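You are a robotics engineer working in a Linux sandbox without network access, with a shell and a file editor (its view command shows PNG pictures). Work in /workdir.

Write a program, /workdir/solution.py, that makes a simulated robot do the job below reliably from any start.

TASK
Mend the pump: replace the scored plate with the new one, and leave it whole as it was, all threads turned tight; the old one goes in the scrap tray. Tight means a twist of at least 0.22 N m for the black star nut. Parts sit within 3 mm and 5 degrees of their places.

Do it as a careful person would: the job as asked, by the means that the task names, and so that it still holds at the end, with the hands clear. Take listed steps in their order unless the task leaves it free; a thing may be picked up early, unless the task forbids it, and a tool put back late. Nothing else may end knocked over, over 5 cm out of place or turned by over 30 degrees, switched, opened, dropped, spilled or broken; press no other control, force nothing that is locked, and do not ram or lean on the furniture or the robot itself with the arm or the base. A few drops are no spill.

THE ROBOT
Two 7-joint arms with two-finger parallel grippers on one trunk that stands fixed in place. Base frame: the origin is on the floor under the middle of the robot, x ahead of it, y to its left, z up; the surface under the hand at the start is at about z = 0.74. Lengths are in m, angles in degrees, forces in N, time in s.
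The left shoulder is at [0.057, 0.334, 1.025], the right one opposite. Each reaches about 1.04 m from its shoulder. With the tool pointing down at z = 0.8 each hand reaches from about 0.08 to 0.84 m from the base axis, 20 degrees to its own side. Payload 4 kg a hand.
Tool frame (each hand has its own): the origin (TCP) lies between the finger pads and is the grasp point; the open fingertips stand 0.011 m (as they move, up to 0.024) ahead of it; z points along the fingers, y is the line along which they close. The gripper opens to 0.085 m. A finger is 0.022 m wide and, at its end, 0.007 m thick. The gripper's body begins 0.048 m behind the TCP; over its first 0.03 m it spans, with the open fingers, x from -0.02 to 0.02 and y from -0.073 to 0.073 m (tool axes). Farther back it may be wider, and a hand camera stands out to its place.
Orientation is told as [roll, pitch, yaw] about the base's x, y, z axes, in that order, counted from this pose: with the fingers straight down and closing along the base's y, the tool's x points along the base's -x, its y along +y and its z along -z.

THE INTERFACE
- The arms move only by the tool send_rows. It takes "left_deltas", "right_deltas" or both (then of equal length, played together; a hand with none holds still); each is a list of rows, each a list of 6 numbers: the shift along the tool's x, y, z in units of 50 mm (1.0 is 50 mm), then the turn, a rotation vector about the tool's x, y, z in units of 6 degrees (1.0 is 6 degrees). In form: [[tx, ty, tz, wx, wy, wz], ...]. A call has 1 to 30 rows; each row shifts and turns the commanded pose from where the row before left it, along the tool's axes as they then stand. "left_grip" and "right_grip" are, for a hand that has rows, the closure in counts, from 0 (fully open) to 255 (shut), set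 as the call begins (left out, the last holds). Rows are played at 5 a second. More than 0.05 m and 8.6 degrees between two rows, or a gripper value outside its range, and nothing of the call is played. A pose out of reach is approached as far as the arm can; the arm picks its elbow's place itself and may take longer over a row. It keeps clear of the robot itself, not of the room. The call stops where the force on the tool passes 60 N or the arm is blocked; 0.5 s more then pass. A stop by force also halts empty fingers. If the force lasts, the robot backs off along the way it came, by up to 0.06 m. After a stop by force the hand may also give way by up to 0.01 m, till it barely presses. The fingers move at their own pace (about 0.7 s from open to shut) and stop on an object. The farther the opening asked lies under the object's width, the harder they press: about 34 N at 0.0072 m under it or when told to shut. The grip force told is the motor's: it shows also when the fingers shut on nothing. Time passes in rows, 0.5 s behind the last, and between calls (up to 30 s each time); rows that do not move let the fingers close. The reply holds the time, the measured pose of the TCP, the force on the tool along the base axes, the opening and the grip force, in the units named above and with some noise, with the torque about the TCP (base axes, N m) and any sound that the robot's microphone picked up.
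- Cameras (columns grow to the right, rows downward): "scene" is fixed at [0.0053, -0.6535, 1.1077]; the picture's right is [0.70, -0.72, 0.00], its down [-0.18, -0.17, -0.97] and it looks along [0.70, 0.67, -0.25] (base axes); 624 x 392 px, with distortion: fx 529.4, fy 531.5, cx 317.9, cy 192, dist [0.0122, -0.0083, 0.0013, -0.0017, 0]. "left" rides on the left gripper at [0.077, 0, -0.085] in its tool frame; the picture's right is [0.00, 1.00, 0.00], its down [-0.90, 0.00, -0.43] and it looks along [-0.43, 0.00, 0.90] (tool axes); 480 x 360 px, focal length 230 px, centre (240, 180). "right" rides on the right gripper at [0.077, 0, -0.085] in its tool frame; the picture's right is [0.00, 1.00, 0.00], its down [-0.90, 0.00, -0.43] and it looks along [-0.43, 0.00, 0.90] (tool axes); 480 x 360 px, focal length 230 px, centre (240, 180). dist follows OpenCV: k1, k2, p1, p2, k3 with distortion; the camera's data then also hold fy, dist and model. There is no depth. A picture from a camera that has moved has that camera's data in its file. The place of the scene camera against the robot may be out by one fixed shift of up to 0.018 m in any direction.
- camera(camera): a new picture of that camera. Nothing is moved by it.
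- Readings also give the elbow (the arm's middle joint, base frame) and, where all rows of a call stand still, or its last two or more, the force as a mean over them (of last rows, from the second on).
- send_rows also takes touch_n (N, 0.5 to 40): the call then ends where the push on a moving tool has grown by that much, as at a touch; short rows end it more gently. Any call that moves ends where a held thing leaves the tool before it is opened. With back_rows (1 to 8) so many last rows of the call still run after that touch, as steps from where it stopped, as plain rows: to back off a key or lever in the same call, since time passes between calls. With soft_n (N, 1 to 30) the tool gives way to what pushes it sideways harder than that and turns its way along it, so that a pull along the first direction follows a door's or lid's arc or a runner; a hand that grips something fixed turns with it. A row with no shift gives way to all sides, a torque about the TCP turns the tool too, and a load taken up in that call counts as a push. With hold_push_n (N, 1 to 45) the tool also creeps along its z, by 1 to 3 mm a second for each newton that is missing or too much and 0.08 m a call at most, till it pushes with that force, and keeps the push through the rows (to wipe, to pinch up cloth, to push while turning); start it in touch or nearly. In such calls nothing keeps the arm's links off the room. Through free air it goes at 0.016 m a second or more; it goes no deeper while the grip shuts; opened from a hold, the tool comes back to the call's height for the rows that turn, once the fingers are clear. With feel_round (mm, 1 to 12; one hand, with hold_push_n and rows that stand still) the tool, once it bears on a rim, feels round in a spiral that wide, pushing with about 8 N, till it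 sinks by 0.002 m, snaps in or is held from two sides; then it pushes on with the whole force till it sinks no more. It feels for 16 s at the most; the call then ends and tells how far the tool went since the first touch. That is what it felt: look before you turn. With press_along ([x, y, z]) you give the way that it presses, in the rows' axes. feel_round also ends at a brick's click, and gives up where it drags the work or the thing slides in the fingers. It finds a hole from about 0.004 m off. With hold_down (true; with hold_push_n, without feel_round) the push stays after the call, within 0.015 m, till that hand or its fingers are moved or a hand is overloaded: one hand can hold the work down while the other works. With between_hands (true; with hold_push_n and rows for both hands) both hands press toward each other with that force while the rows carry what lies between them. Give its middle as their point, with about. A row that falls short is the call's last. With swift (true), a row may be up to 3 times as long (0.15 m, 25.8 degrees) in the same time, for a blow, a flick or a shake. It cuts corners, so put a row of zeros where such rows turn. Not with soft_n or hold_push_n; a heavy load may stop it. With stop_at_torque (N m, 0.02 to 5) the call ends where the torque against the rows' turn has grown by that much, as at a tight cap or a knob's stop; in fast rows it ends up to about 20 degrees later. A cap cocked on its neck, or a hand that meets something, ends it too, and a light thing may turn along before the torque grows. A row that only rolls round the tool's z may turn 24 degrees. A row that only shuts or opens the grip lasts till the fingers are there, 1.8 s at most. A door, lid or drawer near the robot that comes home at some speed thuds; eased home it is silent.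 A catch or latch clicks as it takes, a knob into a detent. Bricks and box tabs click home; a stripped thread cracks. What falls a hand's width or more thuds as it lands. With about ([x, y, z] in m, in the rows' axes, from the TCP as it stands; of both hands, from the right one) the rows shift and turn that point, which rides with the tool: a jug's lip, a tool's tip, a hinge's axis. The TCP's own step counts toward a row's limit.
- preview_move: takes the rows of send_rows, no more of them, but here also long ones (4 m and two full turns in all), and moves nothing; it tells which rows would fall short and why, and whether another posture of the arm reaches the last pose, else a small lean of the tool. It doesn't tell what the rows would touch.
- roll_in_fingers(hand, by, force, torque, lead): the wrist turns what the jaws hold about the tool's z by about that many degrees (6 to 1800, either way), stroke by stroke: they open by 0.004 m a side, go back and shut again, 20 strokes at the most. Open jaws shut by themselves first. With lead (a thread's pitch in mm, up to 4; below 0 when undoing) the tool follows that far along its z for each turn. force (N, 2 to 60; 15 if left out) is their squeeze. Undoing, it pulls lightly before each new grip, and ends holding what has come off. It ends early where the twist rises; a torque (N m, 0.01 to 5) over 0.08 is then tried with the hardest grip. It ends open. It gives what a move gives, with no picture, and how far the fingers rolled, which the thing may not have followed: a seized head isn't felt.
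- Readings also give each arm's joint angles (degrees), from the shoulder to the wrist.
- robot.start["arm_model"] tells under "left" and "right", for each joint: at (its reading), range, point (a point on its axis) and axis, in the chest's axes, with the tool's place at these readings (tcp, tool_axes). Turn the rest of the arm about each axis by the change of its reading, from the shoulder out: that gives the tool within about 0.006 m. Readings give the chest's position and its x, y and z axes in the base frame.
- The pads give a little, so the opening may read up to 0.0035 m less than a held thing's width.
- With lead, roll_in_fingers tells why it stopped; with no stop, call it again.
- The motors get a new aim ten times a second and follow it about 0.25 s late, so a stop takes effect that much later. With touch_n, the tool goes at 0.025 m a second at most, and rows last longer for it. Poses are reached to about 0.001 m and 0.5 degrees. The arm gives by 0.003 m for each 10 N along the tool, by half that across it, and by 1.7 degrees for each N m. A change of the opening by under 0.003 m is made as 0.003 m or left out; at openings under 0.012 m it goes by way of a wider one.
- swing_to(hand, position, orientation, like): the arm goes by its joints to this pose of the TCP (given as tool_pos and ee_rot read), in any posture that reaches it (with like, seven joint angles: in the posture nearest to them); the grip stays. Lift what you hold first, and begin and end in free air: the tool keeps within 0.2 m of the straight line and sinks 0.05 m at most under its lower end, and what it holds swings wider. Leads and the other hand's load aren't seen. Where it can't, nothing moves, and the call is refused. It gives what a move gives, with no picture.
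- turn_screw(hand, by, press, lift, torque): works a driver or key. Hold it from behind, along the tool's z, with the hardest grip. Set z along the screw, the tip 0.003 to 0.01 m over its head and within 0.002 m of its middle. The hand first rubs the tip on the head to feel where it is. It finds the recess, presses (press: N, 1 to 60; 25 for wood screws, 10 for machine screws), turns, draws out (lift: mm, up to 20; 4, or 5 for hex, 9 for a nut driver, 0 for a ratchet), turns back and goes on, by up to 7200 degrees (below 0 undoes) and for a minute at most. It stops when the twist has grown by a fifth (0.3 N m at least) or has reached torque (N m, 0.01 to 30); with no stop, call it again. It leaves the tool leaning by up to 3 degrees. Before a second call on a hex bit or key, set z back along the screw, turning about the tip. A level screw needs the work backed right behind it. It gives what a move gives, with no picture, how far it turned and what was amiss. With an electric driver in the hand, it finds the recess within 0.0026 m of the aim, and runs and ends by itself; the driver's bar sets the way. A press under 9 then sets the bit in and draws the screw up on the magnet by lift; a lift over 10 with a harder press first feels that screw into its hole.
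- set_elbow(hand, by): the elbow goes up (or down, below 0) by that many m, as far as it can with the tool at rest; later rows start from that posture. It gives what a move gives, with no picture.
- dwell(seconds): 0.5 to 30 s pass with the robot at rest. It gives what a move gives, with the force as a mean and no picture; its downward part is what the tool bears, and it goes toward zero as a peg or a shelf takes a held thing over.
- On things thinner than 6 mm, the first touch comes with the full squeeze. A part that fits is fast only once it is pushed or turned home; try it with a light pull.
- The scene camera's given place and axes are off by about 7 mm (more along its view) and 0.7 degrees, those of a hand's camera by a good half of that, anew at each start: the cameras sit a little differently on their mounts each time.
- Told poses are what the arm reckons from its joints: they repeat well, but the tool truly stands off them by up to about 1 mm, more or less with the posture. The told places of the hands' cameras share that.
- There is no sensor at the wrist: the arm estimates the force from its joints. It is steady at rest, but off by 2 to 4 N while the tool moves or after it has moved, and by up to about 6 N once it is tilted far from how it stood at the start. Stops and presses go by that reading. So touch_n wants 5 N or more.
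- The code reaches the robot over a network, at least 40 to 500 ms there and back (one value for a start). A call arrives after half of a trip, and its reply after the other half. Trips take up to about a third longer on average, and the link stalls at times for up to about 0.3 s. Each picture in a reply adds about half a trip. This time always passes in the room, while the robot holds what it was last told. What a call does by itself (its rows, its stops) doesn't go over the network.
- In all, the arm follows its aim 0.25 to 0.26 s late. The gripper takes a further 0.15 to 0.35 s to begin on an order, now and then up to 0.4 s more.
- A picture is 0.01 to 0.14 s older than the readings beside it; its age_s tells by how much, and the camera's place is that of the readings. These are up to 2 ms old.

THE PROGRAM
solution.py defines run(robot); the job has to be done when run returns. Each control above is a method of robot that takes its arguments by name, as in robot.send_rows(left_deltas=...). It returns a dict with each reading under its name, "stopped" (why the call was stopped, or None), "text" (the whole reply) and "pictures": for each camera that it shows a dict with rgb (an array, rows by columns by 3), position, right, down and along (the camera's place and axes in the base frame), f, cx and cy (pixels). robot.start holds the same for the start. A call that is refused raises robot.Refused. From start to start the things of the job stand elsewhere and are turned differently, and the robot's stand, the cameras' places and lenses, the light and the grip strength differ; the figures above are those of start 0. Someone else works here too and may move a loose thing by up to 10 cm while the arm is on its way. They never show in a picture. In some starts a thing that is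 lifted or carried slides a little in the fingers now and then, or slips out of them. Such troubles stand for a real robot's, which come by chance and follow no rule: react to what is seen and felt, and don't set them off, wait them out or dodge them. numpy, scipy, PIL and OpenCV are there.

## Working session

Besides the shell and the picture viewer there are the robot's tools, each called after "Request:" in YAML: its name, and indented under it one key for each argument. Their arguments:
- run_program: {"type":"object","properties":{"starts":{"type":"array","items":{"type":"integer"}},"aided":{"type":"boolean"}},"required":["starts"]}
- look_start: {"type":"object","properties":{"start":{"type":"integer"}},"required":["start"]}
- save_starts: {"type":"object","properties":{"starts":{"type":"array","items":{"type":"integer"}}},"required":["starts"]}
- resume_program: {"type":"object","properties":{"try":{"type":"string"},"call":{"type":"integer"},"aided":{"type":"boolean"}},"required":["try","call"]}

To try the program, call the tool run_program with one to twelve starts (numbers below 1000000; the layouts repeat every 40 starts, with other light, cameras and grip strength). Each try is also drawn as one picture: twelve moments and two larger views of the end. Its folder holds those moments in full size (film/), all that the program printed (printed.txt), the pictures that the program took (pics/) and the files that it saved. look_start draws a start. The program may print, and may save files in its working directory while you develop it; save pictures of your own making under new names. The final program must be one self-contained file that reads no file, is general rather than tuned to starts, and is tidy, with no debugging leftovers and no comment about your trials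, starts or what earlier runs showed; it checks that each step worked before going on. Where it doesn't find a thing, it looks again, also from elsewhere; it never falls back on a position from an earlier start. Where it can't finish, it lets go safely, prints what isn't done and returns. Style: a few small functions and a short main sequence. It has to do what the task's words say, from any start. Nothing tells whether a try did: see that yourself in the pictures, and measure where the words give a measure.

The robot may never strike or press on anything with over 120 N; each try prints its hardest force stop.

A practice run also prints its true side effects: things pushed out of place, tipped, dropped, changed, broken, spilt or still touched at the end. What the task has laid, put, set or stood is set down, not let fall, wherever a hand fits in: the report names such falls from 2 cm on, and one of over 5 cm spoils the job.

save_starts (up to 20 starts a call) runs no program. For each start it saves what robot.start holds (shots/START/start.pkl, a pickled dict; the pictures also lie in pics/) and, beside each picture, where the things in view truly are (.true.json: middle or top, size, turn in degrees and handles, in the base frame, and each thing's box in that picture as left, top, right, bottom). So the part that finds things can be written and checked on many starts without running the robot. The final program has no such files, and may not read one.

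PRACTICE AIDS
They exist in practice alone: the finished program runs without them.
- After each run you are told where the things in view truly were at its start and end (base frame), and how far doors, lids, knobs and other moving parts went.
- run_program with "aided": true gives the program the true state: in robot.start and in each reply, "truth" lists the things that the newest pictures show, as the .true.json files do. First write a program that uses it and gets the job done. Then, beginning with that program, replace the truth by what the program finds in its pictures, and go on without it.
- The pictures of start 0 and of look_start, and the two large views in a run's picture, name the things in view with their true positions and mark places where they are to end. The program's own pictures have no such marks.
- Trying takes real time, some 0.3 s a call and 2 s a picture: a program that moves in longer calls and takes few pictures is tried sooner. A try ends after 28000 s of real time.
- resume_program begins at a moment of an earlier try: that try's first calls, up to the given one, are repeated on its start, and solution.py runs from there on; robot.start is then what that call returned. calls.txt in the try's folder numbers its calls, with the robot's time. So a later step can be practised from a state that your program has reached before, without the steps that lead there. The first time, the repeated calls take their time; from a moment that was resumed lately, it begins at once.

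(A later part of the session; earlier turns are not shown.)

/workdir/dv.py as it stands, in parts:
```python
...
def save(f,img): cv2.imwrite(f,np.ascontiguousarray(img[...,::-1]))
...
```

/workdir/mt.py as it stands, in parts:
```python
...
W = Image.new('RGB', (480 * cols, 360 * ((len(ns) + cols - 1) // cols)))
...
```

Request:
run_program:
  starts: [6020,6021,6022,6023,6024,6025,6026,6027,6028,6029,6030,6031]

```text
start 6020: the program ran to its end; ended at 2095 s after 769 calls; force stops 0; side effects: none; picture: runs/061_start6020/film.png
truly, at the start (base frame, m): new plate middle [0.665, 0.293, 0.745], turned 154.0 degrees; blue rotor middle [0.69, 0.087, 0.834], turned -90.0 degrees; blue rotor middle [0.69, 0.053, 0.834], turned -45.0 degrees; steel rotor housing middle [0.69, 0.07, 0.834], turned -90.0 degrees; clear pump cover middle [0.69, 0.07, 0.849], turned -90.0 degrees; black star nut middle [0.69, 0.12, 0.863], turned -90.0 degrees; black star nut middle [0.69, 0.02, 0.863], turned -90.0 degrees; scored plate middle [0.69, 0.07, 0.82], turned -90.0 degrees; pump scrap top [0.634, -0.224, 0.744], turned -96.0 degrees; scrap tray middle [0.634, -0.224, 0.755], turned -96.0 degrees
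truly, at the end (base frame, m): new plate middle [0.691, 0.07, 0.82], turned 90.0 degrees; blue rotor middle [0.69, 0.087, 0.834], turned -90.0 degrees; blue rotor middle [0.69, 0.054, 0.834], turned -135.0 degrees; steel rotor housing middle [0.69, 0.07, 0.834], turned -90.0 degrees; clear pump cover middle [0.69, 0.07, 0.849], turned -90.0 degrees; black star nut middle [0.69, 0.12, 0.863], turned -145.0 degrees; black star nut middle [0.69, 0.02, 0.863], turned 43.0 degrees; scored plate middle [0.635, -0.225, 0.749], turned -96.0 degrees; pump scrap top [0.634, -0.224, 0.744], turned -96.0 degrees; scrap tray middle [0.634, -0.224, 0.755], turned -96.0 degrees
Looking for the star nut again: it slipped out of the fingers.
Looking for the rotor again: it slipped out of the fingers.
Looking for the rotor again: it had to be moved for a grip.
Looking for the scored plate again: it slipped out of the fingers.
Looking for the rotor again: it slipped out of the fingers.
Looking for the rotor again: it had to be moved for a grip.
Looking for the rotor again: it slipped out of the fingers.
The pump is mended.

start 6021: the program ran to its end; ended at 1674 s after 517 calls; force stops 0; side effects: none; picture: runs/061_start6021/film.png
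truly, at the start (base frame, m): new plate middle [0.632, 0.386, 0.745], turned -60.0 degrees; blue rotor middle [0.69, 0.137, 0.834], turned -90.0 degrees; blue rotor middle [0.69, 0.103, 0.834], turned -45.0 degrees; steel rotor housing middle [0.69, 0.12, 0.834], turned -90.0 degrees; clear pump cover middle [0.69, 0.12, 0.849], turned -90.0 degrees; black star nut middle [0.69, 0.17, 0.863], turned -90.0 degrees; black star nut middle [0.69, 0.07, 0.863], turned -90.0 degrees; scored plate middle [0.69, 0.12, 0.82], turned -90.0 degrees; pump scrap top [0.757, -0.125, 0.744], turned -89.0 degrees; scrap tray middle [0.757, -0.125, 0.755], turned -89.0 degrees
truly, at the end (base frame, m): new plate middle [0.691, 0.12, 0.82], turned -90.0 degrees; blue rotor middle [0.69, 0.137, 0.834], turned -90.0 degrees; blue rotor middle [0.69, 0.103, 0.834], turned -45.0 degrees; steel rotor housing middle [0.69, 0.12, 0.834], turned -90.0 degrees; clear pump cover middle [0.69, 0.12, 0.849], turned -90.0 degrees; black star nut middle [0.69, 0.17, 0.863], turned 46.0 degrees; black star nut middle [0.69, 0.07, 0.863], turned 46.0 degrees; scored plate middle [0.756, -0.127, 0.749], turned -89.0 degrees; pump scrap top [0.757, -0.125, 0.744], turned -89.0 degrees
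Looking for the clear cover again: it is not where it was.
The pump is mended.

start 6022: the program ran to its end; ended at 1640 s after 503 calls; force stops 0; side effects: none; picture: runs/061_start6022/film.png
truly, at the start (base frame, m): new plate middle [0.522, 0.238, 0.745], turned 78.0 degrees; blue rotor middle [0.64, 0.037, 0.834], turned -90.0 degrees; blue rotor middle [0.64, 0.003, 0.834], turned -45.0 degrees; steel rotor housing middle [0.64, 0.02, 0.834], turned -90.0 degrees; clear pump cover middle [0.64, 0.02, 0.849], turned -90.0 degrees; black star nut middle [0.64, 0.07, 0.863], turned -90.0 degrees; black star nut middle [0.64, -0.03, 0.863], turned -90.0 degrees; scored plate middle [0.64, 0.02, 0.82], turned -90.0 degrees; pump scrap top [0.666, -0.255, 0.744], turned -117.0 degrees; scrap tray middle [0.666, -0.255, 0.755], turned -117.0 degrees
truly, at the end (base frame, m): new plate middle [0.64, 0.021, 0.82], turned 90.0 degrees; blue rotor middle [0.64, 0.037, 0.834], turned -91.0 degrees; blue rotor middle [0.64, 0.003, 0.834], turned -45.0 degrees; steel rotor housing middle [0.64, 0.021, 0.834], turned -91.0 degrees; clear pump cover middle [0.64, 0.02, 0.849], turned -91.0 degrees; black star nut middle [0.64, 0.07, 0.863], turned 29.0 degrees; black star nut middle [0.64, -0.03, 0.863], turned 55.0 degrees; scored plate middle [0.666, -0.256, 0.749], turned -117.0 degrees; pump scrap top [0.666, -0.255, 0.744], turned -117.0 degrees; scrap tray middle [0.666, -0.255, 0.755], turned -117.0 degrees
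Looking for the star nut again: it is not where it was.
The pump is mended.

start 6023: the program ran to its end; ended at 1547 s after 501 calls; force stops 0; side effects: none; picture: runs/061_start6023/film.png
truly, at the start (base frame, m): new plate middle [0.645, 0.247, 0.745], turned 170.0 degrees; blue rotor middle [0.69, -0.013, 0.834], turned -90.0 degrees; blue rotor middle [0.69, -0.047, 0.834], turned -45.0 degrees; steel rotor housing middle [0.69, -0.03, 0.834], turned -90.0 degrees; clear pump cover middle [0.69, -0.03, 0.849], turned -90.0 degrees; black star nut middle [0.69, 0.02, 0.863], turned -90.0 degrees; black star nut middle [0.69, -0.08, 0.863], turned -90.0 degrees; scored plate middle [0.69, -0.03, 0.82], turned -90.0 degrees; pump scrap top [0.761, -0.296, 0.744], turned -70.0 degrees; scrap tray middle [0.761, -0.296, 0.755], turned -70.0 degrees
truly, at the end (base frame, m): new plate middle [0.691, -0.03, 0.82], turned -90.0 degrees; blue rotor middle [0.69, -0.013, 0.834], turned -90.0 degrees; blue rotor middle [0.69, -0.046, 0.834], turned -45.0 degrees; steel rotor housing middle [0.69, -0.03, 0.834], turned -90.0 degrees; clear pump cover middle [0.69, -0.03, 0.849], turned -90.0 degrees; black star nut middle [0.69, 0.02, 0.863], turned 45.0 degrees; black star nut middle [0.69, -0.08, 0.863], turned -130.0 degrees; scored plate middle [0.762, -0.295, 0.749], turned -70.0 degrees; pump scrap top [0.761, -0.296, 0.744], turned -70.0 degrees; scrap tray middle [0.761, -0.296, 0.755], turned -70.0 degrees
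The pump is mended.

start 6024: the program ran to its end; ended at 1745 s after 601 calls; force stops 0; side effects: none; picture: runs/061_start6024/film.png
truly, at the start (base frame, m): new plate middle [0.517, 0.176, 0.745], turned -42.0 degrees; blue rotor middle [0.64, 0.137, 0.834], turned -90.0 degrees; blue rotor middle [0.64, 0.103, 0.834], turned -45.0 degrees; steel rotor housing middle [0.64, 0.12, 0.834], turned -90.0 degrees; clear pump cover middle [0.64, 0.12, 0.849], turned -90.0 degrees; black star nut middle [0.64, 0.17, 0.863], turned -90.0 degrees; black star nut middle [0.64, 0.07, 0.863], turned -90.0 degrees; scored plate middle [0.64, 0.12, 0.82], turned -90.0 degrees; pump scrap top [0.642, -0.148, 0.744], turned -95.0 degrees
truly, at the end (base frame, m): new plate middle [0.64, 0.12, 0.82], turned -89.0 degrees; blue rotor middle [0.64, 0.137, 0.834], turned -89.0 degrees; blue rotor middle [0.64, 0.103, 0.834], turned -44.0 degrees; steel rotor housing middle [0.64, 0.12, 0.834], turned -90.0 degrees; clear pump cover middle [0.641, 0.12, 0.849], turned -90.0 degrees; black star nut middle [0.64, 0.17, 0.863], turned 49.0 degrees; black star nut middle [0.64, 0.07, 0.863], turned 41.0 degrees; scored plate middle [0.644, -0.148, 0.749], turned -95.0 degrees; scrap tray middle [0.642, -0.148, 0.755], turned -95.0 degrees
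Looking for the scored plate again: it slipped out of the fingers.
Looking for the new plate again: it slipped out of the fingers.
Looking for the new plate again: it slipped out of the fingers.
The pump is mended.

start 6025: the program ran to its end; ended at 1767 s after 561 calls; force stops 0; side effects: none; picture: runs/061_start6025/film.png
truly, at the start (base frame, m): new plate middle [0.607, 0.103, 0.745], turned -22.0 degrees; blue rotor middle [0.64, -0.013, 0.834], turned -90.0 degrees; blue rotor middle [0.64, -0.047, 0.834], turned -45.0 degrees; steel rotor housing middle [0.64, -0.03, 0.834], turned -90.0 degrees; clear pump cover middle [0.64, -0.03, 0.849], turned -90.0 degrees; black star nut middle [0.64, 0.02, 0.863], turned -90.0 degrees; black star nut middle [0.64, -0.08, 0.863], turned -90.0 degrees; scored plate middle [0.64, -0.03, 0.82], turned -90.0 degrees; pump scrap top [0.639, -0.288, 0.744], turned -62.0 degrees; scrap tray middle [0.639, -0.288, 0.755], turned -62.0 degrees
truly, at the end (base frame, m): new plate middle [0.64, -0.029, 0.82], turned -90.0 degrees; blue rotor middle [0.64, -0.013, 0.834], turned -90.0 degrees; blue rotor middle [0.64, -0.047, 0.834], turned -45.0 degrees; steel rotor housing middle [0.64, -0.03, 0.834], turned -90.0 degrees; clear pump cover middle [0.64, -0.03, 0.849], turned -90.0 degrees; black star nut middle [0.64, 0.02, 0.863], turned 36.0 degrees; black star nut middle [0.64, -0.08, 0.863], turned -141.0 degrees; scored plate middle [0.638, -0.287, 0.749], turned 118.0 degrees; pump scrap top [0.639, -0.288, 0.744], turned -62.0 degrees; scrap tray middle [0.639, -0.288, 0.755], turned -62.0 degrees
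Looking for the scored plate again: it slipped out of the fingers.
The pump is mended.

start 6026: the program ran to its end; ended at 1574 s after 483 calls; force stops 0; side effects: none; picture: runs/061_start6026/film.png
truly, at the start (base frame, m): new plate middle [0.533, 0.199, 0.745], turned 49.0 degrees; blue rotor middle [0.64, 0.037, 0.834], turned -90.0 degrees; blue rotor middle [0.64, 0.003, 0.834], turned -45.0 degrees; steel rotor housing middle [0.64, 0.02, 0.834], turned -90.0 degrees; clear pump cover middle [0.64, 0.02, 0.849], turned -90.0 degrees; black star nut middle [0.64, 0.07, 0.863], turned -90.0 degrees; black star nut middle [0.64, -0.03, 0.863], turned -90.0 degrees; scored plate middle [0.64, 0.02, 0.82], turned -90.0 degrees; pump scrap top [0.756, -0.242, 0.744], turned -130.0 degrees; scrap tray middle [0.756, -0.242, 0.755], turned -130.0 degrees
truly, at the end (base frame, m): new plate middle [0.64, 0.021, 0.82], turned 90.0 degrees; blue rotor middle [0.64, 0.038, 0.834], turned -90.0 degrees; blue rotor middle [0.64, 0.004, 0.834], turned -45.0 degrees; steel rotor housing middle [0.64, 0.02, 0.834], turned -90.0 degrees; clear pump cover middle [0.64, 0.021, 0.849], turned -90.0 degrees; black star nut middle [0.64, 0.07, 0.863], turned 45.0 degrees; black star nut middle [0.64, -0.03, 0.863], turned 49.0 degrees; scored plate middle [0.754, -0.242, 0.749], turned -130.0 degrees; pump scrap top [0.756, -0.242, 0.744], turned -130.0 degrees; scrap tray middle [0.756, -0.242, 0.755], turned -130.0 degrees
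The pump is mended.

start 6027: the program ran to its end; ended at 1584 s after 478 calls; force stops 0; side effects: none; picture: runs/061_start6027/film.png
truly, at the start (base frame, m): new plate middle [0.585, 0.174, 0.745], turned -119.0 degrees; blue rotor middle [0.64, -0.013, 0.834], turned -90.0 degrees; blue rotor middle [0.64, -0.047, 0.834], turned -45.0 degrees; steel rotor housing middle [0.64, -0.03, 0.834], turned -90.0 degrees; clear pump cover middle [0.64, -0.03, 0.849], turned -90.0 degrees; black star nut middle [0.64, 0.02, 0.863], turned -90.0 degrees; black star nut middle [0.64, -0.08, 0.863], turned -90.0 degrees; scored plate middle [0.64, -0.03, 0.82], turned -90.0 degrees; pump scrap top [0.668, -0.333, 0.744], turned -79.0 degrees; scrap tray middle [0.668, -0.333, 0.755], turned -79.0 degrees
truly, at the end (base frame, m): new plate middle [0.64, -0.029, 0.82], turned -90.0 degrees; blue rotor middle [0.64, -0.012, 0.834], turned -90.0 degrees; blue rotor middle [0.64, -0.047, 0.834], turned -44.0 degrees; steel rotor housing middle [0.64, -0.03, 0.834], turned -90.0 degrees; clear pump cover middle [0.641, -0.03, 0.849], turned -90.0 degrees; black star nut middle [0.64, 0.02, 0.863], turned 46.0 degrees; black star nut middle [0.64, -0.08, 0.863], turned -126.0 degrees; scored plate middle [0.67, -0.334, 0.749], turned -79.0 degrees; pump scrap top [0.668, -0.333, 0.744], turned -79.0 degrees; scrap tray middle [0.668, -0.333, 0.755], turned -79.0 degrees
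The pump is mended.

start 6028: the program ran to its end; ended at 1747 s after 559 calls; force stops 0; side effects: none; picture: runs/061_start6028/film.png
truly, at the start (base frame, m): new plate middle [0.727, 0.104, 0.745], turned 88.0 degrees; blue rotor middle [0.64, 0.137, 0.834], turned -90.0 degrees; blue rotor middle [0.64, 0.103, 0.834], turned -45.0 degrees; steel rotor housing middle [0.64, 0.12, 0.834], turned -90.0 degrees; clear pump cover middle [0.64, 0.12, 0.849], turned -90.0 degrees; black star nut middle [0.64, 0.17, 0.863], turned -90.0 degrees; black star nut middle [0.64, 0.07, 0.863], turned -90.0 degrees; scored plate middle [0.64, 0.12, 0.82], turned -90.0 degrees; pump scrap top [0.67, -0.099, 0.744], turned -79.0 degrees; scrap tray middle [0.67, -0.099, 0.755], turned -79.0 degrees
truly, at the end (base frame, m): new plate middle [0.64, 0.12, 0.82], turned 90.0 degrees; blue rotor middle [0.64, 0.138, 0.834], turned -90.0 degrees; blue rotor middle [0.64, 0.104, 0.834], turned -45.0 degrees; steel rotor housing middle [0.64, 0.121, 0.834], turned -90.0 degrees; clear pump cover middle [0.64, 0.12, 0.849], turned -89.0 degrees; black star nut middle [0.64, 0.17, 0.863], turned 54.0 degrees; black star nut middle [0.64, 0.07, 0.863], turned 46.0 degrees; scrap tray middle [0.67, -0.099, 0.755], turned -79.0 degrees
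Looking for the new plate again: it had to be moved for a grip.
Looking for the rotor again: it is not where it was.
The pump is mended.

start 6029: the program ran to its end; ended at 1642 s after 532 calls; force stops 0; side effects: none; picture: runs/061_start6029/film.png
truly, at the start (base frame, m): new plate middle [0.687, 0.22, 0.745], turned 59.0 degrees; blue rotor middle [0.69, -0.013, 0.834], turned -90.0 degrees; blue rotor middle [0.69, -0.047, 0.834], turned -45.0 degrees; steel rotor housing middle [0.69, -0.03, 0.834], turned -90.0 degrees; clear pump cover middle [0.69, -0.03, 0.849], turned -90.0 degrees; black star nut middle [0.69, 0.02, 0.863], turned -90.0 degrees; black star nut middle [0.69, -0.08, 0.863], turned -90.0 degrees; scored plate middle [0.69, -0.03, 0.82], turned -90.0 degrees; pump scrap top [0.651, -0.273, 0.744], turned -69.0 degrees; scrap tray middle [0.651, -0.273, 0.755], turned -69.0 degrees
truly, at the end (base frame, m): new plate middle [0.69, -0.029, 0.82], turned 91.0 degrees; blue rotor middle [0.69, -0.013, 0.834], turned -90.0 degrees; blue rotor middle [0.69, -0.047, 0.834], turned -45.0 degrees; steel rotor housing middle [0.69, -0.03, 0.834], turned -90.0 degrees; clear pump cover middle [0.69, -0.029, 0.849], turned -90.0 degrees; black star nut middle [0.69, 0.02, 0.863], turned 45.0 degrees; black star nut middle [0.69, -0.08, 0.863], turned -138.0 degrees; scored plate middle [0.653, -0.273, 0.749], turned -69.0 degrees; pump scrap top [0.651, -0.273, 0.744], turned -69.0 degrees; scrap tray middle [0.651, -0.273, 0.755], turned -69.0 degrees
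Looking for the new plate again: it slipped out of the fingers.
The pump is mended.

start 6030: the program ran to its end; ended at 1677 s after 495 calls; force stops 0; side effects: none; picture: runs/061_start6030/film.png
truly, at the start (base frame, m): new plate middle [0.614, 0.177, 0.745], turned -165.0 degrees; steel rotor housing middle [0.69, -0.08, 0.834], turned -90.0 degrees; clear pump cover middle [0.69, -0.08, 0.849], turned -90.0 degrees; black star nut middle [0.69, -0.03, 0.863], turned -90.0 degrees; black star nut middle [0.69, -0.13, 0.863], turned -90.0 degrees; scored plate middle [0.69, -0.08, 0.82], turned -90.0 degrees; pump scrap top [0.673, -0.364, 0.744], turned -83.0 degrees; scrap tray middle [0.673, -0.364, 0.755], turned -83.0 degrees
truly, at the end (base frame, m): new plate middle [0.69, -0.08, 0.82], turned -90.0 degrees; steel rotor housing middle [0.69, -0.08, 0.834], turned -90.0 degrees; clear pump cover middle [0.69, -0.08, 0.849], turned -90.0 degrees; black star nut middle [0.69, -0.03, 0.863], turned -147.0 degrees; black star nut middle [0.69, -0.13, 0.863], turned -130.0 degrees; scored plate middle [0.675, -0.364, 0.749], turned -83.0 degrees; pump scrap top [0.673, -0.364, 0.744], turned -83.0 degrees; scrap tray middle [0.673, -0.364, 0.755], turned -83.0 degrees
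The pump is mended.

start 6031: the program ran to its end; ended at 1644 s after 568 calls; force stops 0; side effects: none; picture: runs/061_start6031/film.png
truly, at the start (base frame, m): new plate middle [0.589, 0.165, 0.745], turned -68.0 degrees; blue rotor middle [0.69, 0.187, 0.834], turned -90.0 degrees; blue rotor middle [0.69, 0.153, 0.834], turned -45.0 degrees; steel rotor housing middle [0.69, 0.17, 0.834], turned -90.0 degrees; clear pump cover middle [0.69, 0.17, 0.849], turned -90.0 degrees; black star nut middle [0.69, 0.22, 0.863], turned -90.0 degrees; black star nut middle [0.69, 0.12, 0.863], turned -90.0 degrees; scored plate middle [0.69, 0.17, 0.82], turned -90.0 degrees; pump scrap top [0.696, -0.129, 0.744], turned -89.0 degrees; scrap tray middle [0.696, -0.129, 0.755], turned -89.0 degrees
truly, at the end (base frame, m): new plate middle [0.69, 0.171, 0.82], turned -90.0 degrees; blue rotor middle [0.69, 0.187, 0.834], turned -90.0 degrees; blue rotor middle [0.691, 0.153, 0.834], turned -45.0 degrees; steel rotor housing middle [0.69, 0.17, 0.834], turned -90.0 degrees; clear pump cover middle [0.69, 0.17, 0.849], turned -90.0 degrees; black star nut middle [0.69, 0.22, 0.863], turned 49.0 degrees; black star nut middle [0.69, 0.12, 0.863], turned 40.0 degrees; scored plate middle [0.695, -0.131, 0.749], turned -89.0 degrees; scrap tray middle [0.696, -0.129, 0.755], turned -89.0 degrees
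Looking for the scored plate again: it is not where it was.
The pump is mended.
```

```bash
cd /workdir; cat mt.py; ls runs/061_start6028/pics | tail -4; ls runs/061_start6030/pics | grep png | tail -24
```

```text
import sys, glob
from PIL import Image, ImageDraw
run, out, cols, *ns = sys.argv[1:]; cols = int(cols)
W = Image.new('RGB', (480 * cols, 360 * ((len(ns) + cols - 1) // cols)))
for i, n in enumerate(ns):
    im = Image.open(glob.glob(f'runs/{run}/pics/{n}_*.png')[0]).convert('RGB'); ImageDraw.Draw(im).text((4, 4), n, fill='red')
    W.paste(im, (i % cols * 480, i // cols * 360))
W.save(out)
597_right.json
597_right.png
600_right.json
600_right.png
377_right.png
380_right.png
390_right.png
400_right.png
403_right.png
408_right.png
411_right.png
421_right.png
431_right.png
434_right.png
438_right.png
442_right.png
452_right.png
474_right.png
477_right.png
481_right.png
484_right.png
494_right.png
518_right.png
521_right.png
525_right.png
528_right.png
532_right.png
535_right.png
```

View /workdir/runs/061_start6028/film.png

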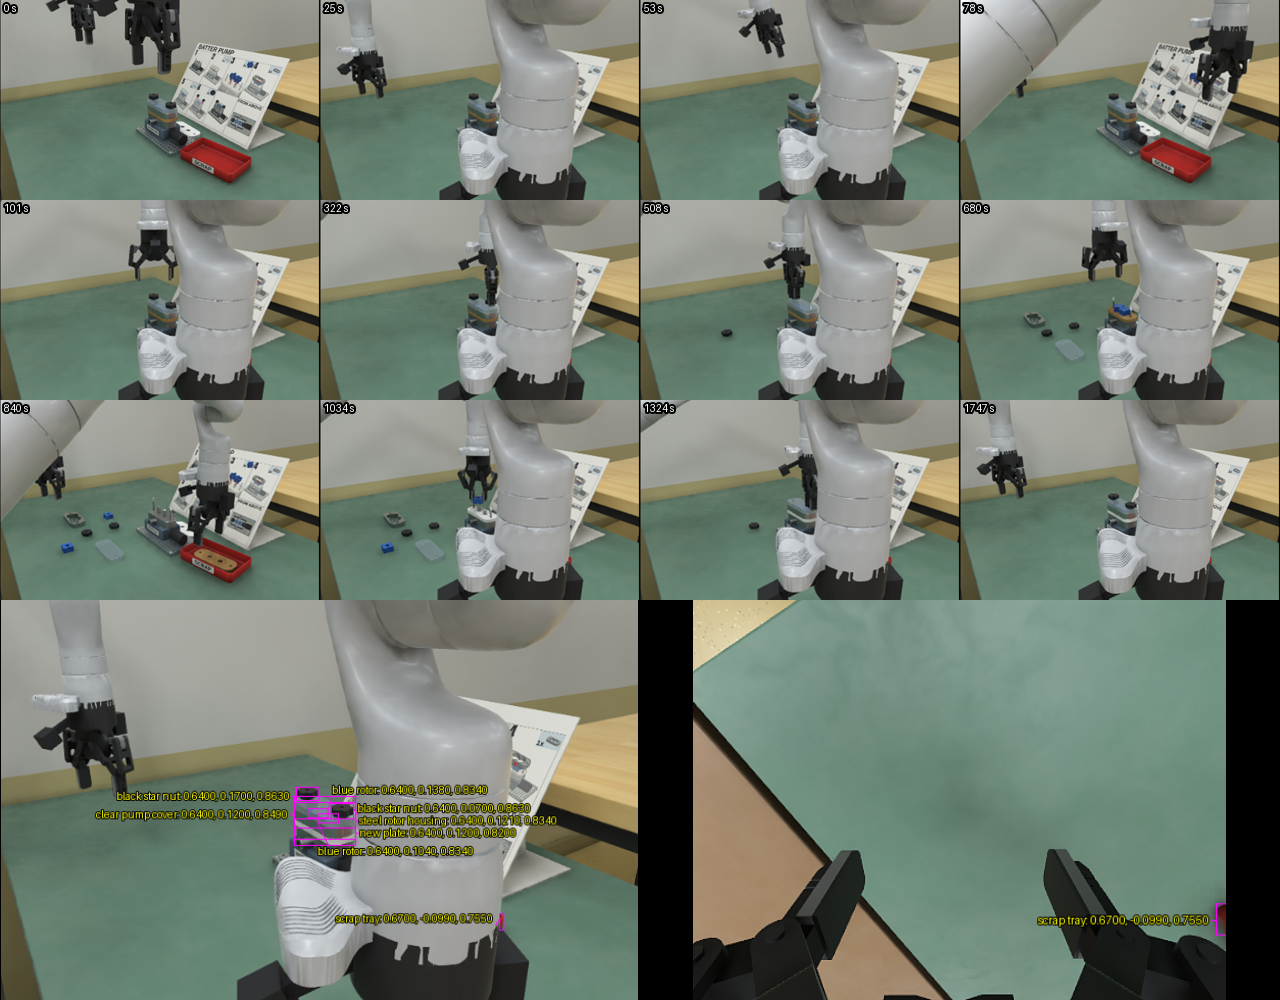

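```bash
cd /workdir && python3 mt.py 061_start6028 v/a.png 1 600 && python3 mt.py 061_start6030 v/b.png 2 434 521 && python3 -c "
from PIL import Image
a,b=Image.open('v/a.png'),Image.open('v/b.png');W=Image.new('RGB',(1440,360));W.paste(a,(0,0));W.paste(b,(480,0));W.save('v/c.png')"
```

```text
(no output)
```

View /workdir/v/c.png

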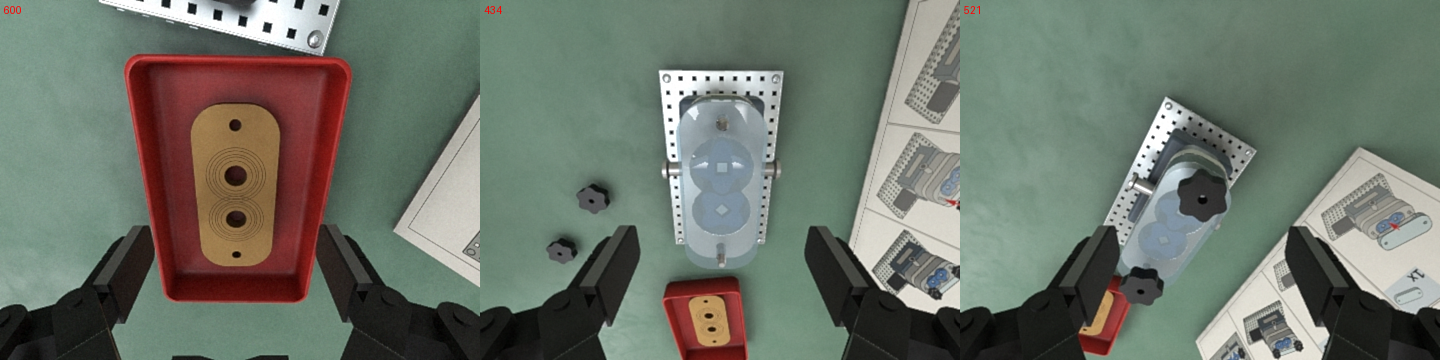

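Request:
run_program:
  starts: [7032,7033,7034,7035,7036,7037,7038,7039,7040,7041,7042,7043]

```text
start 7032: the program ran to its end; ended at 1624 s after 504 calls; force stops 0; side effects: none; picture: runs/062_start7032/film.png
truly, at the start (base frame, m): new plate middle [0.615, 0.178, 0.745], turned -139.0 degrees; blue rotor middle [0.64, 0.037, 0.834], turned -90.0 degrees; blue rotor middle [0.64, 0.003, 0.834], turned -45.0 degrees; steel rotor housing middle [0.64, 0.02, 0.834], turned -90.0 degrees; clear pump cover middle [0.64, 0.02, 0.849], turned -90.0 degrees; black star nut middle [0.64, 0.07, 0.863], turned -90.0 degrees; black star nut middle [0.64, -0.03, 0.863], turned -90.0 degrees; scored plate middle [0.64, 0.02, 0.82], turned -90.0 degrees; pump scrap top [0.8, -0.222, 0.744], turned -75.0 degrees; scrap tray middle [0.8, -0.222, 0.755], turned -75.0 degrees
truly, at the end (base frame, m): new plate middle [0.64, 0.02, 0.82], turned -90.0 degrees; blue rotor middle [0.64, 0.037, 0.834], turned -90.0 degrees; blue rotor middle [0.64, 0.004, 0.834], turned -45.0 degrees; steel rotor housing middle [0.64, 0.02, 0.834], turned -90.0 degrees; clear pump cover middle [0.64, 0.02, 0.849], turned -90.0 degrees; black star nut middle [0.64, 0.07, 0.863], turned 45.0 degrees; black star nut middle [0.64, -0.03, 0.863], turned 56.0 degrees; scored plate middle [0.803, -0.223, 0.749], turned -75.0 degrees; pump scrap top [0.8, -0.222, 0.744], turned -75.0 degrees
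Looking for the new plate again: the jaws missed it.
The pump is mended.

start 7033: the program ran to its end; ended at 1878 s after 563 calls; force stops 0; side effects: none; picture: runs/062_start7033/film.png
truly, at the start (base frame, m): new plate middle [0.55, 0.15, 0.745], turned -19.0 degrees; blue rotor middle [0.64, 0.037, 0.834], turned -90.0 degrees; blue rotor middle [0.64, 0.003, 0.834], turned -45.0 degrees; steel rotor housing middle [0.64, 0.02, 0.834], turned -90.0 degrees; clear pump cover middle [0.64, 0.02, 0.849], turned -90.0 degrees; black star nut middle [0.64, 0.07, 0.863], turned -90.0 degrees; black star nut middle [0.64, -0.03, 0.863], turned -90.0 degrees; scored plate middle [0.64, 0.02, 0.82], turned -90.0 degrees; pump scrap top [0.681, -0.223, 0.744], turned -126.0 degrees; scrap tray middle [0.681, -0.223, 0.755], turned -126.0 degrees
truly, at the end (base frame, m): new plate middle [0.64, 0.02, 0.82], turned 89.0 degrees; blue rotor middle [0.64, 0.037, 0.834], turned -90.0 degrees; blue rotor middle [0.641, 0.003, 0.834], turned -45.0 degrees; steel rotor housing middle [0.64, 0.02, 0.834], turned -90.0 degrees; clear pump cover middle [0.641, 0.02, 0.849], turned -90.0 degrees; black star nut middle [0.64, 0.07, 0.863], turned 47.0 degrees; black star nut middle [0.64, -0.03, 0.863], turned 44.0 degrees; scored plate middle [0.679, -0.222, 0.749], turned -126.0 degrees; scrap tray middle [0.681, -0.223, 0.755], turned -126.0 degrees
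Looking for the rotor housing again: it slipped out of the fingers.
The pump is mended.

start 7034: the program ran to its end; ended at 1639 s after 500 calls; force stops 0; side effects: none; picture: runs/062_start7034/film.png
truly, at the start (base frame, m): new plate middle [0.618, 0.231, 0.745], turned 72.0 degrees; blue rotor middle [0.69, -0.013, 0.834], turned -90.0 degrees; blue rotor middle [0.69, -0.047, 0.834], turned -45.0 degrees; steel rotor housing middle [0.69, -0.03, 0.834], turned -90.0 degrees; clear pump cover middle [0.69, -0.03, 0.849], turned -90.0 degrees; black star nut middle [0.69, 0.02, 0.863], turned -90.0 degrees; black star nut middle [0.69, -0.08, 0.863], turned -90.0 degrees; scored plate middle [0.69, -0.03, 0.82], turned -90.0 degrees; pump scrap top [0.721, -0.271, 0.744], turned -101.0 degrees; scrap tray middle [0.721, -0.271, 0.755], turned -101.0 degrees
truly, at the end (base frame, m): new plate middle [0.69, -0.03, 0.82], turned 90.0 degrees; blue rotor middle [0.69, -0.013, 0.834], turned -90.0 degrees; blue rotor middle [0.69, -0.047, 0.834], turned -45.0 degrees; steel rotor housing middle [0.69, -0.03, 0.834], turned -90.0 degrees; clear pump cover middle [0.69, -0.03, 0.849], turned -90.0 degrees; black star nut middle [0.69, 0.02, 0.863], turned 58.0 degrees; black star nut middle [0.69, -0.08, 0.863], turned -139.0 degrees; scored plate middle [0.719, -0.272, 0.749], turned -101.0 degrees; pump scrap top [0.721, -0.271, 0.744], turned -101.0 degrees; scrap tray middle [0.721, -0.271, 0.755], turned -101.0 degrees
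The pump is mended.

start 7035: the program ran to its end; ended at 1805 s after 621 calls; force stops 0; side effects: none; picture: runs/062_start7035/film.png
truly, at the start (base frame, m): new plate middle [0.642, 0.23, 0.745], turned -54.0 degrees; blue rotor middle [0.69, 0.087, 0.834], turned -90.0 degrees; blue rotor middle [0.69, 0.053, 0.834], turned -45.0 degrees; steel rotor housing middle [0.69, 0.07, 0.834], turned -90.0 degrees; clear pump cover middle [0.69, 0.07, 0.849], turned -90.0 degrees; black star nut middle [0.69, 0.12, 0.863], turned -90.0 degrees; black star nut middle [0.69, 0.02, 0.863], turned -90.0 degrees; scored plate middle [0.69, 0.07, 0.82], turned -90.0 degrees; pump scrap top [0.663, -0.206, 0.744], turned -64.0 degrees; scrap tray middle [0.663, -0.206, 0.755], turned -64.0 degrees
truly, at the end (base frame, m): new plate middle [0.69, 0.07, 0.82], turned -90.0 degrees; blue rotor middle [0.69, 0.088, 0.834], turned -90.0 degrees; blue rotor middle [0.69, 0.054, 0.834], turned -45.0 degrees; steel rotor housing middle [0.69, 0.07, 0.834], turned -90.0 degrees; clear pump cover middle [0.69, 0.07, 0.849], turned -90.0 degrees; black star nut middle [0.69, 0.12, 0.863], turned 39.0 degrees; black star nut middle [0.69, 0.02, 0.863], turned 39.0 degrees; scored plate middle [0.665, -0.208, 0.749], turned -64.0 degrees; pump scrap top [0.663, -0.206, 0.744], turned -64.0 degrees; scrap tray middle [0.663, -0.206, 0.755], turned -64.0 degrees
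Looking for the clear cover again: it slipped out of the fingers.
Looking for the scored plate again: it slipped out of the fingers.
The pump is mended.

start 7036: the program ran to its end; ended at 1619 s after 535 calls; force stops 0; side effects: none; picture: runs/062_start7036/film.png
truly, at the start (base frame, m): new plate middle [0.562, 0.235, 0.745], turned -12.0 degrees; blue rotor middle [0.64, 0.137, 0.834], turned -90.0 degrees; blue rotor middle [0.64, 0.103, 0.834], turned -45.0 degrees; steel rotor housing middle [0.64, 0.12, 0.834], turned -90.0 degrees; clear pump cover middle [0.64, 0.12, 0.849], turned -90.0 degrees; black star nut middle [0.64, 0.17, 0.863], turned -90.0 degrees; black star nut middle [0.64, 0.07, 0.863], turned -90.0 degrees; scored plate middle [0.64, 0.12, 0.82], turned -90.0 degrees; pump scrap top [0.69, -0.186, 0.744], turned -120.0 degrees; scrap tray middle [0.69, -0.186, 0.755], turned -120.0 degrees
truly, at the end (base frame, m): new plate middle [0.64, 0.12, 0.82], turned 90.0 degrees; blue rotor middle [0.64, 0.137, 0.834], turned -90.0 degrees; blue rotor middle [0.641, 0.103, 0.834], turned -45.0 degrees; steel rotor housing middle [0.64, 0.12, 0.834], turned -90.0 degrees; clear pump cover middle [0.641, 0.12, 0.849], turned -90.0 degrees; black star nut middle [0.64, 0.17, 0.863], turned 42.0 degrees; black star nut middle [0.64, 0.07, 0.863], turned 58.0 degrees; scored plate middle [0.69, -0.186, 0.749], turned -120.0 degrees; pump scrap top [0.69, -0.186, 0.744], turned -120.0 degrees; scrap tray middle [0.69, -0.186, 0.755], turned -120.0 degrees
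Looking for the new plate again: it slipped out of the fingers.
The pump is mended.

start 7037: the program ran to its end; ended at 1734 s after 509 calls; force stops 0; side effects: none; picture: runs/062_start7037/film.png
truly, at the start (base frame, m): new plate middle [0.686, 0.247, 0.745], turned 133.0 degrees; blue rotor middle [0.64, 0.037, 0.834], turned -90.0 degrees; blue rotor middle [0.64, 0.003, 0.834], turned -45.0 degrees; steel rotor housing middle [0.64, 0.02, 0.834], turned -90.0 degrees; clear pump cover middle [0.64, 0.02, 0.849], turned -90.0 degrees; black star nut middle [0.64, 0.07, 0.863], turned -90.0 degrees; black star nut middle [0.64, -0.03, 0.863], turned -90.0 degrees; scored plate middle [0.64, 0.02, 0.82], turned -90.0 degrees; pump scrap top [0.679, -0.266, 0.744], turned -97.0 degrees; scrap tray middle [0.679, -0.266, 0.755], turned -97.0 degrees
truly, at the end (base frame, m): new plate middle [0.64, 0.021, 0.82], turned 90.0 degrees; blue rotor middle [0.64, 0.038, 0.834], turned -90.0 degrees; blue rotor middle [0.64, 0.003, 0.834], turned -45.0 degrees; steel rotor housing middle [0.641, 0.02, 0.834], turned -90.0 degrees; clear pump cover middle [0.64, 0.021, 0.849], turned -90.0 degrees; black star nut middle [0.64, 0.07, 0.863], turned 39.0 degrees; black star nut middle [0.64, -0.03, 0.863], turned 36.0 degrees; scored plate middle [0.68, -0.268, 0.749], turned -97.0 degrees; pump scrap top [0.679, -0.266, 0.744], turned -97.0 degrees; scrap tray middle [0.679, -0.266, 0.755], turned -97.0 degrees
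The pump is mended.

start 7038: the program ran to its end; ended at 1558 s after 507 calls; force stops 0; side effects: none; picture: runs/062_start7038/film.png
truly, at the start (base frame, m): new plate middle [0.528, 0.188, 0.745], turned -150.0 degrees; blue rotor middle [0.69, 0.087, 0.834], turned -90.0 degrees; blue rotor middle [0.69, 0.053, 0.834], turned -45.0 degrees; steel rotor housing middle [0.69, 0.07, 0.834], turned -90.0 degrees; clear pump cover middle [0.69, 0.07, 0.849], turned -90.0 degrees; black star nut middle [0.69, 0.12, 0.863], turned -90.0 degrees; black star nut middle [0.69, 0.02, 0.863], turned -90.0 degrees; scored plate middle [0.69, 0.07, 0.82], turned -90.0 degrees; pump scrap top [0.721, -0.214, 0.744], turned -103.0 degrees
truly, at the end (base frame, m): new plate middle [0.691, 0.07, 0.82], turned -90.0 degrees; blue rotor middle [0.69, 0.087, 0.834], turned -88.0 degrees; blue rotor middle [0.69, 0.053, 0.834], turned -44.0 degrees; steel rotor housing middle [0.69, 0.071, 0.834], turned -90.0 degrees; clear pump cover middle [0.691, 0.07, 0.849], turned -90.0 degrees; black star nut middle [0.69, 0.12, 0.863], turned 48.0 degrees; black star nut middle [0.69, 0.02, 0.863], turned 50.0 degrees; scored plate middle [0.721, -0.214, 0.749], turned -103.0 degrees; pump scrap top [0.721, -0.214, 0.744], turned -103.0 degrees; scrap tray middle [0.721, -0.214, 0.755], turned -103.0 degrees
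The pump is mended.

start 7039: the program ran to its end; ended at 1455 s after 478 calls; force stops 0; side effects: none; picture: runs/062_start7039/film.png
truly, at the start (base frame, m): new plate middle [0.666, 0.227, 0.745], turned 146.0 degrees; blue rotor middle [0.64, 0.087, 0.834], turned -90.0 degrees; blue rotor middle [0.64, 0.053, 0.834], turned -45.0 degrees; steel rotor housing middle [0.64, 0.07, 0.834], turned -90.0 degrees; clear pump cover middle [0.64, 0.07, 0.849], turned -90.0 degrees; black star nut middle [0.64, 0.12, 0.863], turned -90.0 degrees; black star nut middle [0.64, 0.02, 0.863], turned -90.0 degrees; scored plate middle [0.64, 0.07, 0.82], turned -90.0 degrees; pump scrap top [0.615, -0.168, 0.744], turned -89.0 degrees; scrap tray middle [0.615, -0.168, 0.755], turned -89.0 degrees
truly, at the end (base frame, m): new plate middle [0.64, 0.07, 0.82], turned 90.0 degrees; blue rotor middle [0.64, 0.087, 0.834], turned -90.0 degrees; blue rotor middle [0.64, 0.054, 0.834], turned -45.0 degrees; steel rotor housing middle [0.64, 0.071, 0.834], turned -90.0 degrees; clear pump cover middle [0.64, 0.07, 0.849], turned -90.0 degrees; black star nut middle [0.64, 0.12, 0.863], turned 51.0 degrees; black star nut middle [0.64, 0.02, 0.863], turned 44.0 degrees; scored plate middle [0.614, -0.169, 0.749], turned -89.0 degrees; scrap tray middle [0.615, -0.168, 0.755], turned -89.0 degrees
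The pump is mended.

start 7040: the program ran to its end; ended at 1710 s after 537 calls; force stops 0; side effects: none; picture: runs/062_start7040/film.png
truly, at the start (base frame, m): new plate middle [0.512, 0.179, 0.745], turned 77.0 degrees; blue rotor middle [0.69, 0.087, 0.834], turned -90.0 degrees; blue rotor middle [0.69, 0.053, 0.834], turned -45.0 degrees; steel rotor housing middle [0.69, 0.07, 0.834], turned -90.0 degrees; clear pump cover middle [0.69, 0.07, 0.849], turned -90.0 degrees; black star nut middle [0.69, 0.12, 0.863], turned -90.0 degrees; black star nut middle [0.69, 0.02, 0.863], turned -90.0 degrees; scored plate middle [0.69, 0.07, 0.82], turned -90.0 degrees; pump scrap top [0.692, -0.203, 0.744], turned -73.0 degrees; scrap tray middle [0.692, -0.203, 0.755], turned -73.0 degrees; batter pump leaflet middle [0.889, 0.168, 0.873], turned -101.0 degrees
truly, at the end (base frame, m): new plate middle [0.69, 0.07, 0.82], turned 90.0 degrees; blue rotor middle [0.69, 0.087, 0.834], turned -90.0 degrees; blue rotor middle [0.689, 0.053, 0.834], turned -44.0 degrees; steel rotor housing middle [0.69, 0.071, 0.834], turned -90.0 degrees; clear pump cover middle [0.691, 0.07, 0.849], turned -90.0 degrees; black star nut middle [0.69, 0.12, 0.863], turned 38.0 degrees; black star nut middle [0.69, 0.02, 0.863], turned 44.0 degrees; scored plate middle [0.693, -0.205, 0.749], turned -72.0 degrees; pump scrap top [0.692, -0.203, 0.744], turned -73.0 degrees; scrap tray middle [0.692, -0.203, 0.755], turned -73.0 degrees
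The pump is mended.

start 7041: the program ran to its end; ended at 1603 s after 483 calls; force stops 0; side effects: none; picture: runs/062_start7041/film.png
truly, at the start (base frame, m): new plate middle [0.451, 0.15, 0.745], turned -176.0 degrees; blue rotor middle [0.64, 0.037, 0.834], turned -90.0 degrees; blue rotor middle [0.64, 0.003, 0.834], turned -45.0 degrees; steel rotor housing middle [0.64, 0.02, 0.834], turned -90.0 degrees; clear pump cover middle [0.64, 0.02, 0.849], turned -90.0 degrees; black star nut middle [0.64, 0.07, 0.863], turned -90.0 degrees; black star nut middle [0.64, -0.03, 0.863], turned -90.0 degrees; scored plate middle [0.64, 0.02, 0.82], turned -90.0 degrees; pump scrap top [0.699, -0.233, 0.744], turned -50.0 degrees; scrap tray middle [0.699, -0.233, 0.755], turned -50.0 degrees
truly, at the end (base frame, m): new plate middle [0.64, 0.021, 0.82], turned -90.0 degrees; blue rotor middle [0.64, 0.038, 0.834], turned -90.0 degrees; blue rotor middle [0.64, 0.003, 0.834], turned -45.0 degrees; steel rotor housing middle [0.64, 0.02, 0.834], turned -90.0 degrees; clear pump cover middle [0.64, 0.02, 0.849], turned -90.0 degrees; black star nut middle [0.64, 0.07, 0.863], turned 58.0 degrees; black star nut middle [0.64, -0.03, 0.863], turned 55.0 degrees; scored plate middle [0.702, -0.234, 0.749], turned -50.0 degrees; pump scrap top [0.699, -0.233, 0.744], turned -50.0 degrees; scrap tray middle [0.699, -0.233, 0.755], turned -50.0 degrees
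The pump is mended.

start 7042: the program ran to its end; ended at 1526 s after 501 calls; force stops 0; side effects: none; picture: runs/062_start7042/film.png
truly, at the start (base frame, m): new plate middle [0.62, 0.239, 0.745], turned 157.0 degrees; blue rotor middle [0.64, 0.037, 0.834], turned -90.0 degrees; blue rotor middle [0.64, 0.003, 0.834], turned -45.0 degrees; steel rotor housing middle [0.64, 0.02, 0.834], turned -90.0 degrees; clear pump cover middle [0.64, 0.02, 0.849], turned -90.0 degrees; black star nut middle [0.64, 0.07, 0.863], turned -90.0 degrees; black star nut middle [0.64, -0.03, 0.863], turned -90.0 degrees; scored plate middle [0.64, 0.02, 0.82], turned -90.0 degrees; pump scrap top [0.588, -0.23, 0.744], turned -124.0 degrees; scrap tray middle [0.588, -0.23, 0.755], turned -124.0 degrees
truly, at the end (base frame, m): new plate middle [0.64, 0.021, 0.82], turned 90.0 degrees; blue rotor middle [0.64, 0.038, 0.834], turned -90.0 degrees; blue rotor middle [0.64, 0.003, 0.834], turned -45.0 degrees; steel rotor housing middle [0.64, 0.021, 0.834], turned -90.0 degrees; clear pump cover middle [0.64, 0.021, 0.849], turned -90.0 degrees; black star nut middle [0.64, 0.07, 0.863], turned 42.0 degrees; black star nut middle [0.64, -0.03, 0.863], turned 47.0 degrees; scored plate middle [0.588, -0.231, 0.749], turned -126.0 degrees; pump scrap top [0.588, -0.23, 0.744], turned -124.0 degrees; scrap tray middle [0.588, -0.23, 0.755], turned -124.0 degrees
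Looking for the star nut again: it is not where it was.
The pump is mended.

start 7043: the program ran to its end; ended at 1883 s after 716 calls; force stops 0; side effects: none; picture: runs/062_start7043/film.png
truly, at the start (base frame, m): new plate middle [0.679, 0.207, 0.745], turned -175.0 degrees; blue rotor middle [0.69, 0.087, 0.834], turned -90.0 degrees; blue rotor middle [0.69, 0.053, 0.834], turned -45.0 degrees; steel rotor housing middle [0.69, 0.07, 0.834], turned -90.0 degrees; clear pump cover middle [0.69, 0.07, 0.849], turned -90.0 degrees; black star nut middle [0.69, 0.12, 0.863], turned -90.0 degrees; black star nut middle [0.69, 0.02, 0.863], turned -90.0 degrees; scored plate middle [0.69, 0.07, 0.82], turned -90.0 degrees; pump scrap top [0.693, -0.204, 0.744], turned -59.0 degrees
truly, at the end (base frame, m): new plate middle [0.69, 0.071, 0.82], turned -90.0 degrees; blue rotor middle [0.69, 0.088, 0.834], turned -90.0 degrees; blue rotor middle [0.69, 0.054, 0.834], turned -44.0 degrees; steel rotor housing middle [0.69, 0.071, 0.834], turned -90.0 degrees; clear pump cover middle [0.691, 0.071, 0.849], turned -90.0 degrees; black star nut middle [0.69, 0.12, 0.863], turned 39.0 degrees; black star nut middle [0.69, 0.02, 0.863], turned 37.0 degrees; scored plate middle [0.693, -0.203, 0.749], turned -59.0 degrees; pump scrap top [0.693, -0.204, 0.744], turned -59.0 degrees; scrap tray middle [0.693, -0.204, 0.755], turned -59.0 degrees
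Looking for the scored plate again: it slipped out of the fingers.
Looking for the new plate again: it slipped out of the fingers.
Looking for the new plate again: it slipped out of the fingers.
Looking for the new plate again: it slipped out of the fingers.
The pump is mended.
```

```bash
cd /workdir; cmp solution.py old/solution_run061.py && echo same; grep -c "slipped" runs/06[12]_start*/printed.txt | grep -v ":0"; cat runs/06[12]_start*/printed.txt | sed 's/.*again: //' | sort | uniq -c; grep -n "^import\|^from" solution.py
```

```text
same
runs/061_start6020/printed.txt:5
runs/061_start6024/printed.txt:3
runs/061_start6025/printed.txt:1
runs/061_start6029/printed.txt:1
runs/062_start7033/printed.txt:1
runs/062_start7035/printed.txt:2
runs/062_start7036/printed.txt:1
runs/062_start7043/printed.txt:4
     24 The pump is mended.
      3 it had to be moved for a grip.
      5 it is not where it was.
     18 it slipped out of the fingers.
      1 the jaws missed it.
7:from dataclasses import dataclass
8:from itertools import combinations, product
10:import cv2
11:import numpy as np
12:from numpy.linalg import inv, norm
13:from scipy.spatial.transform import Rotation
```

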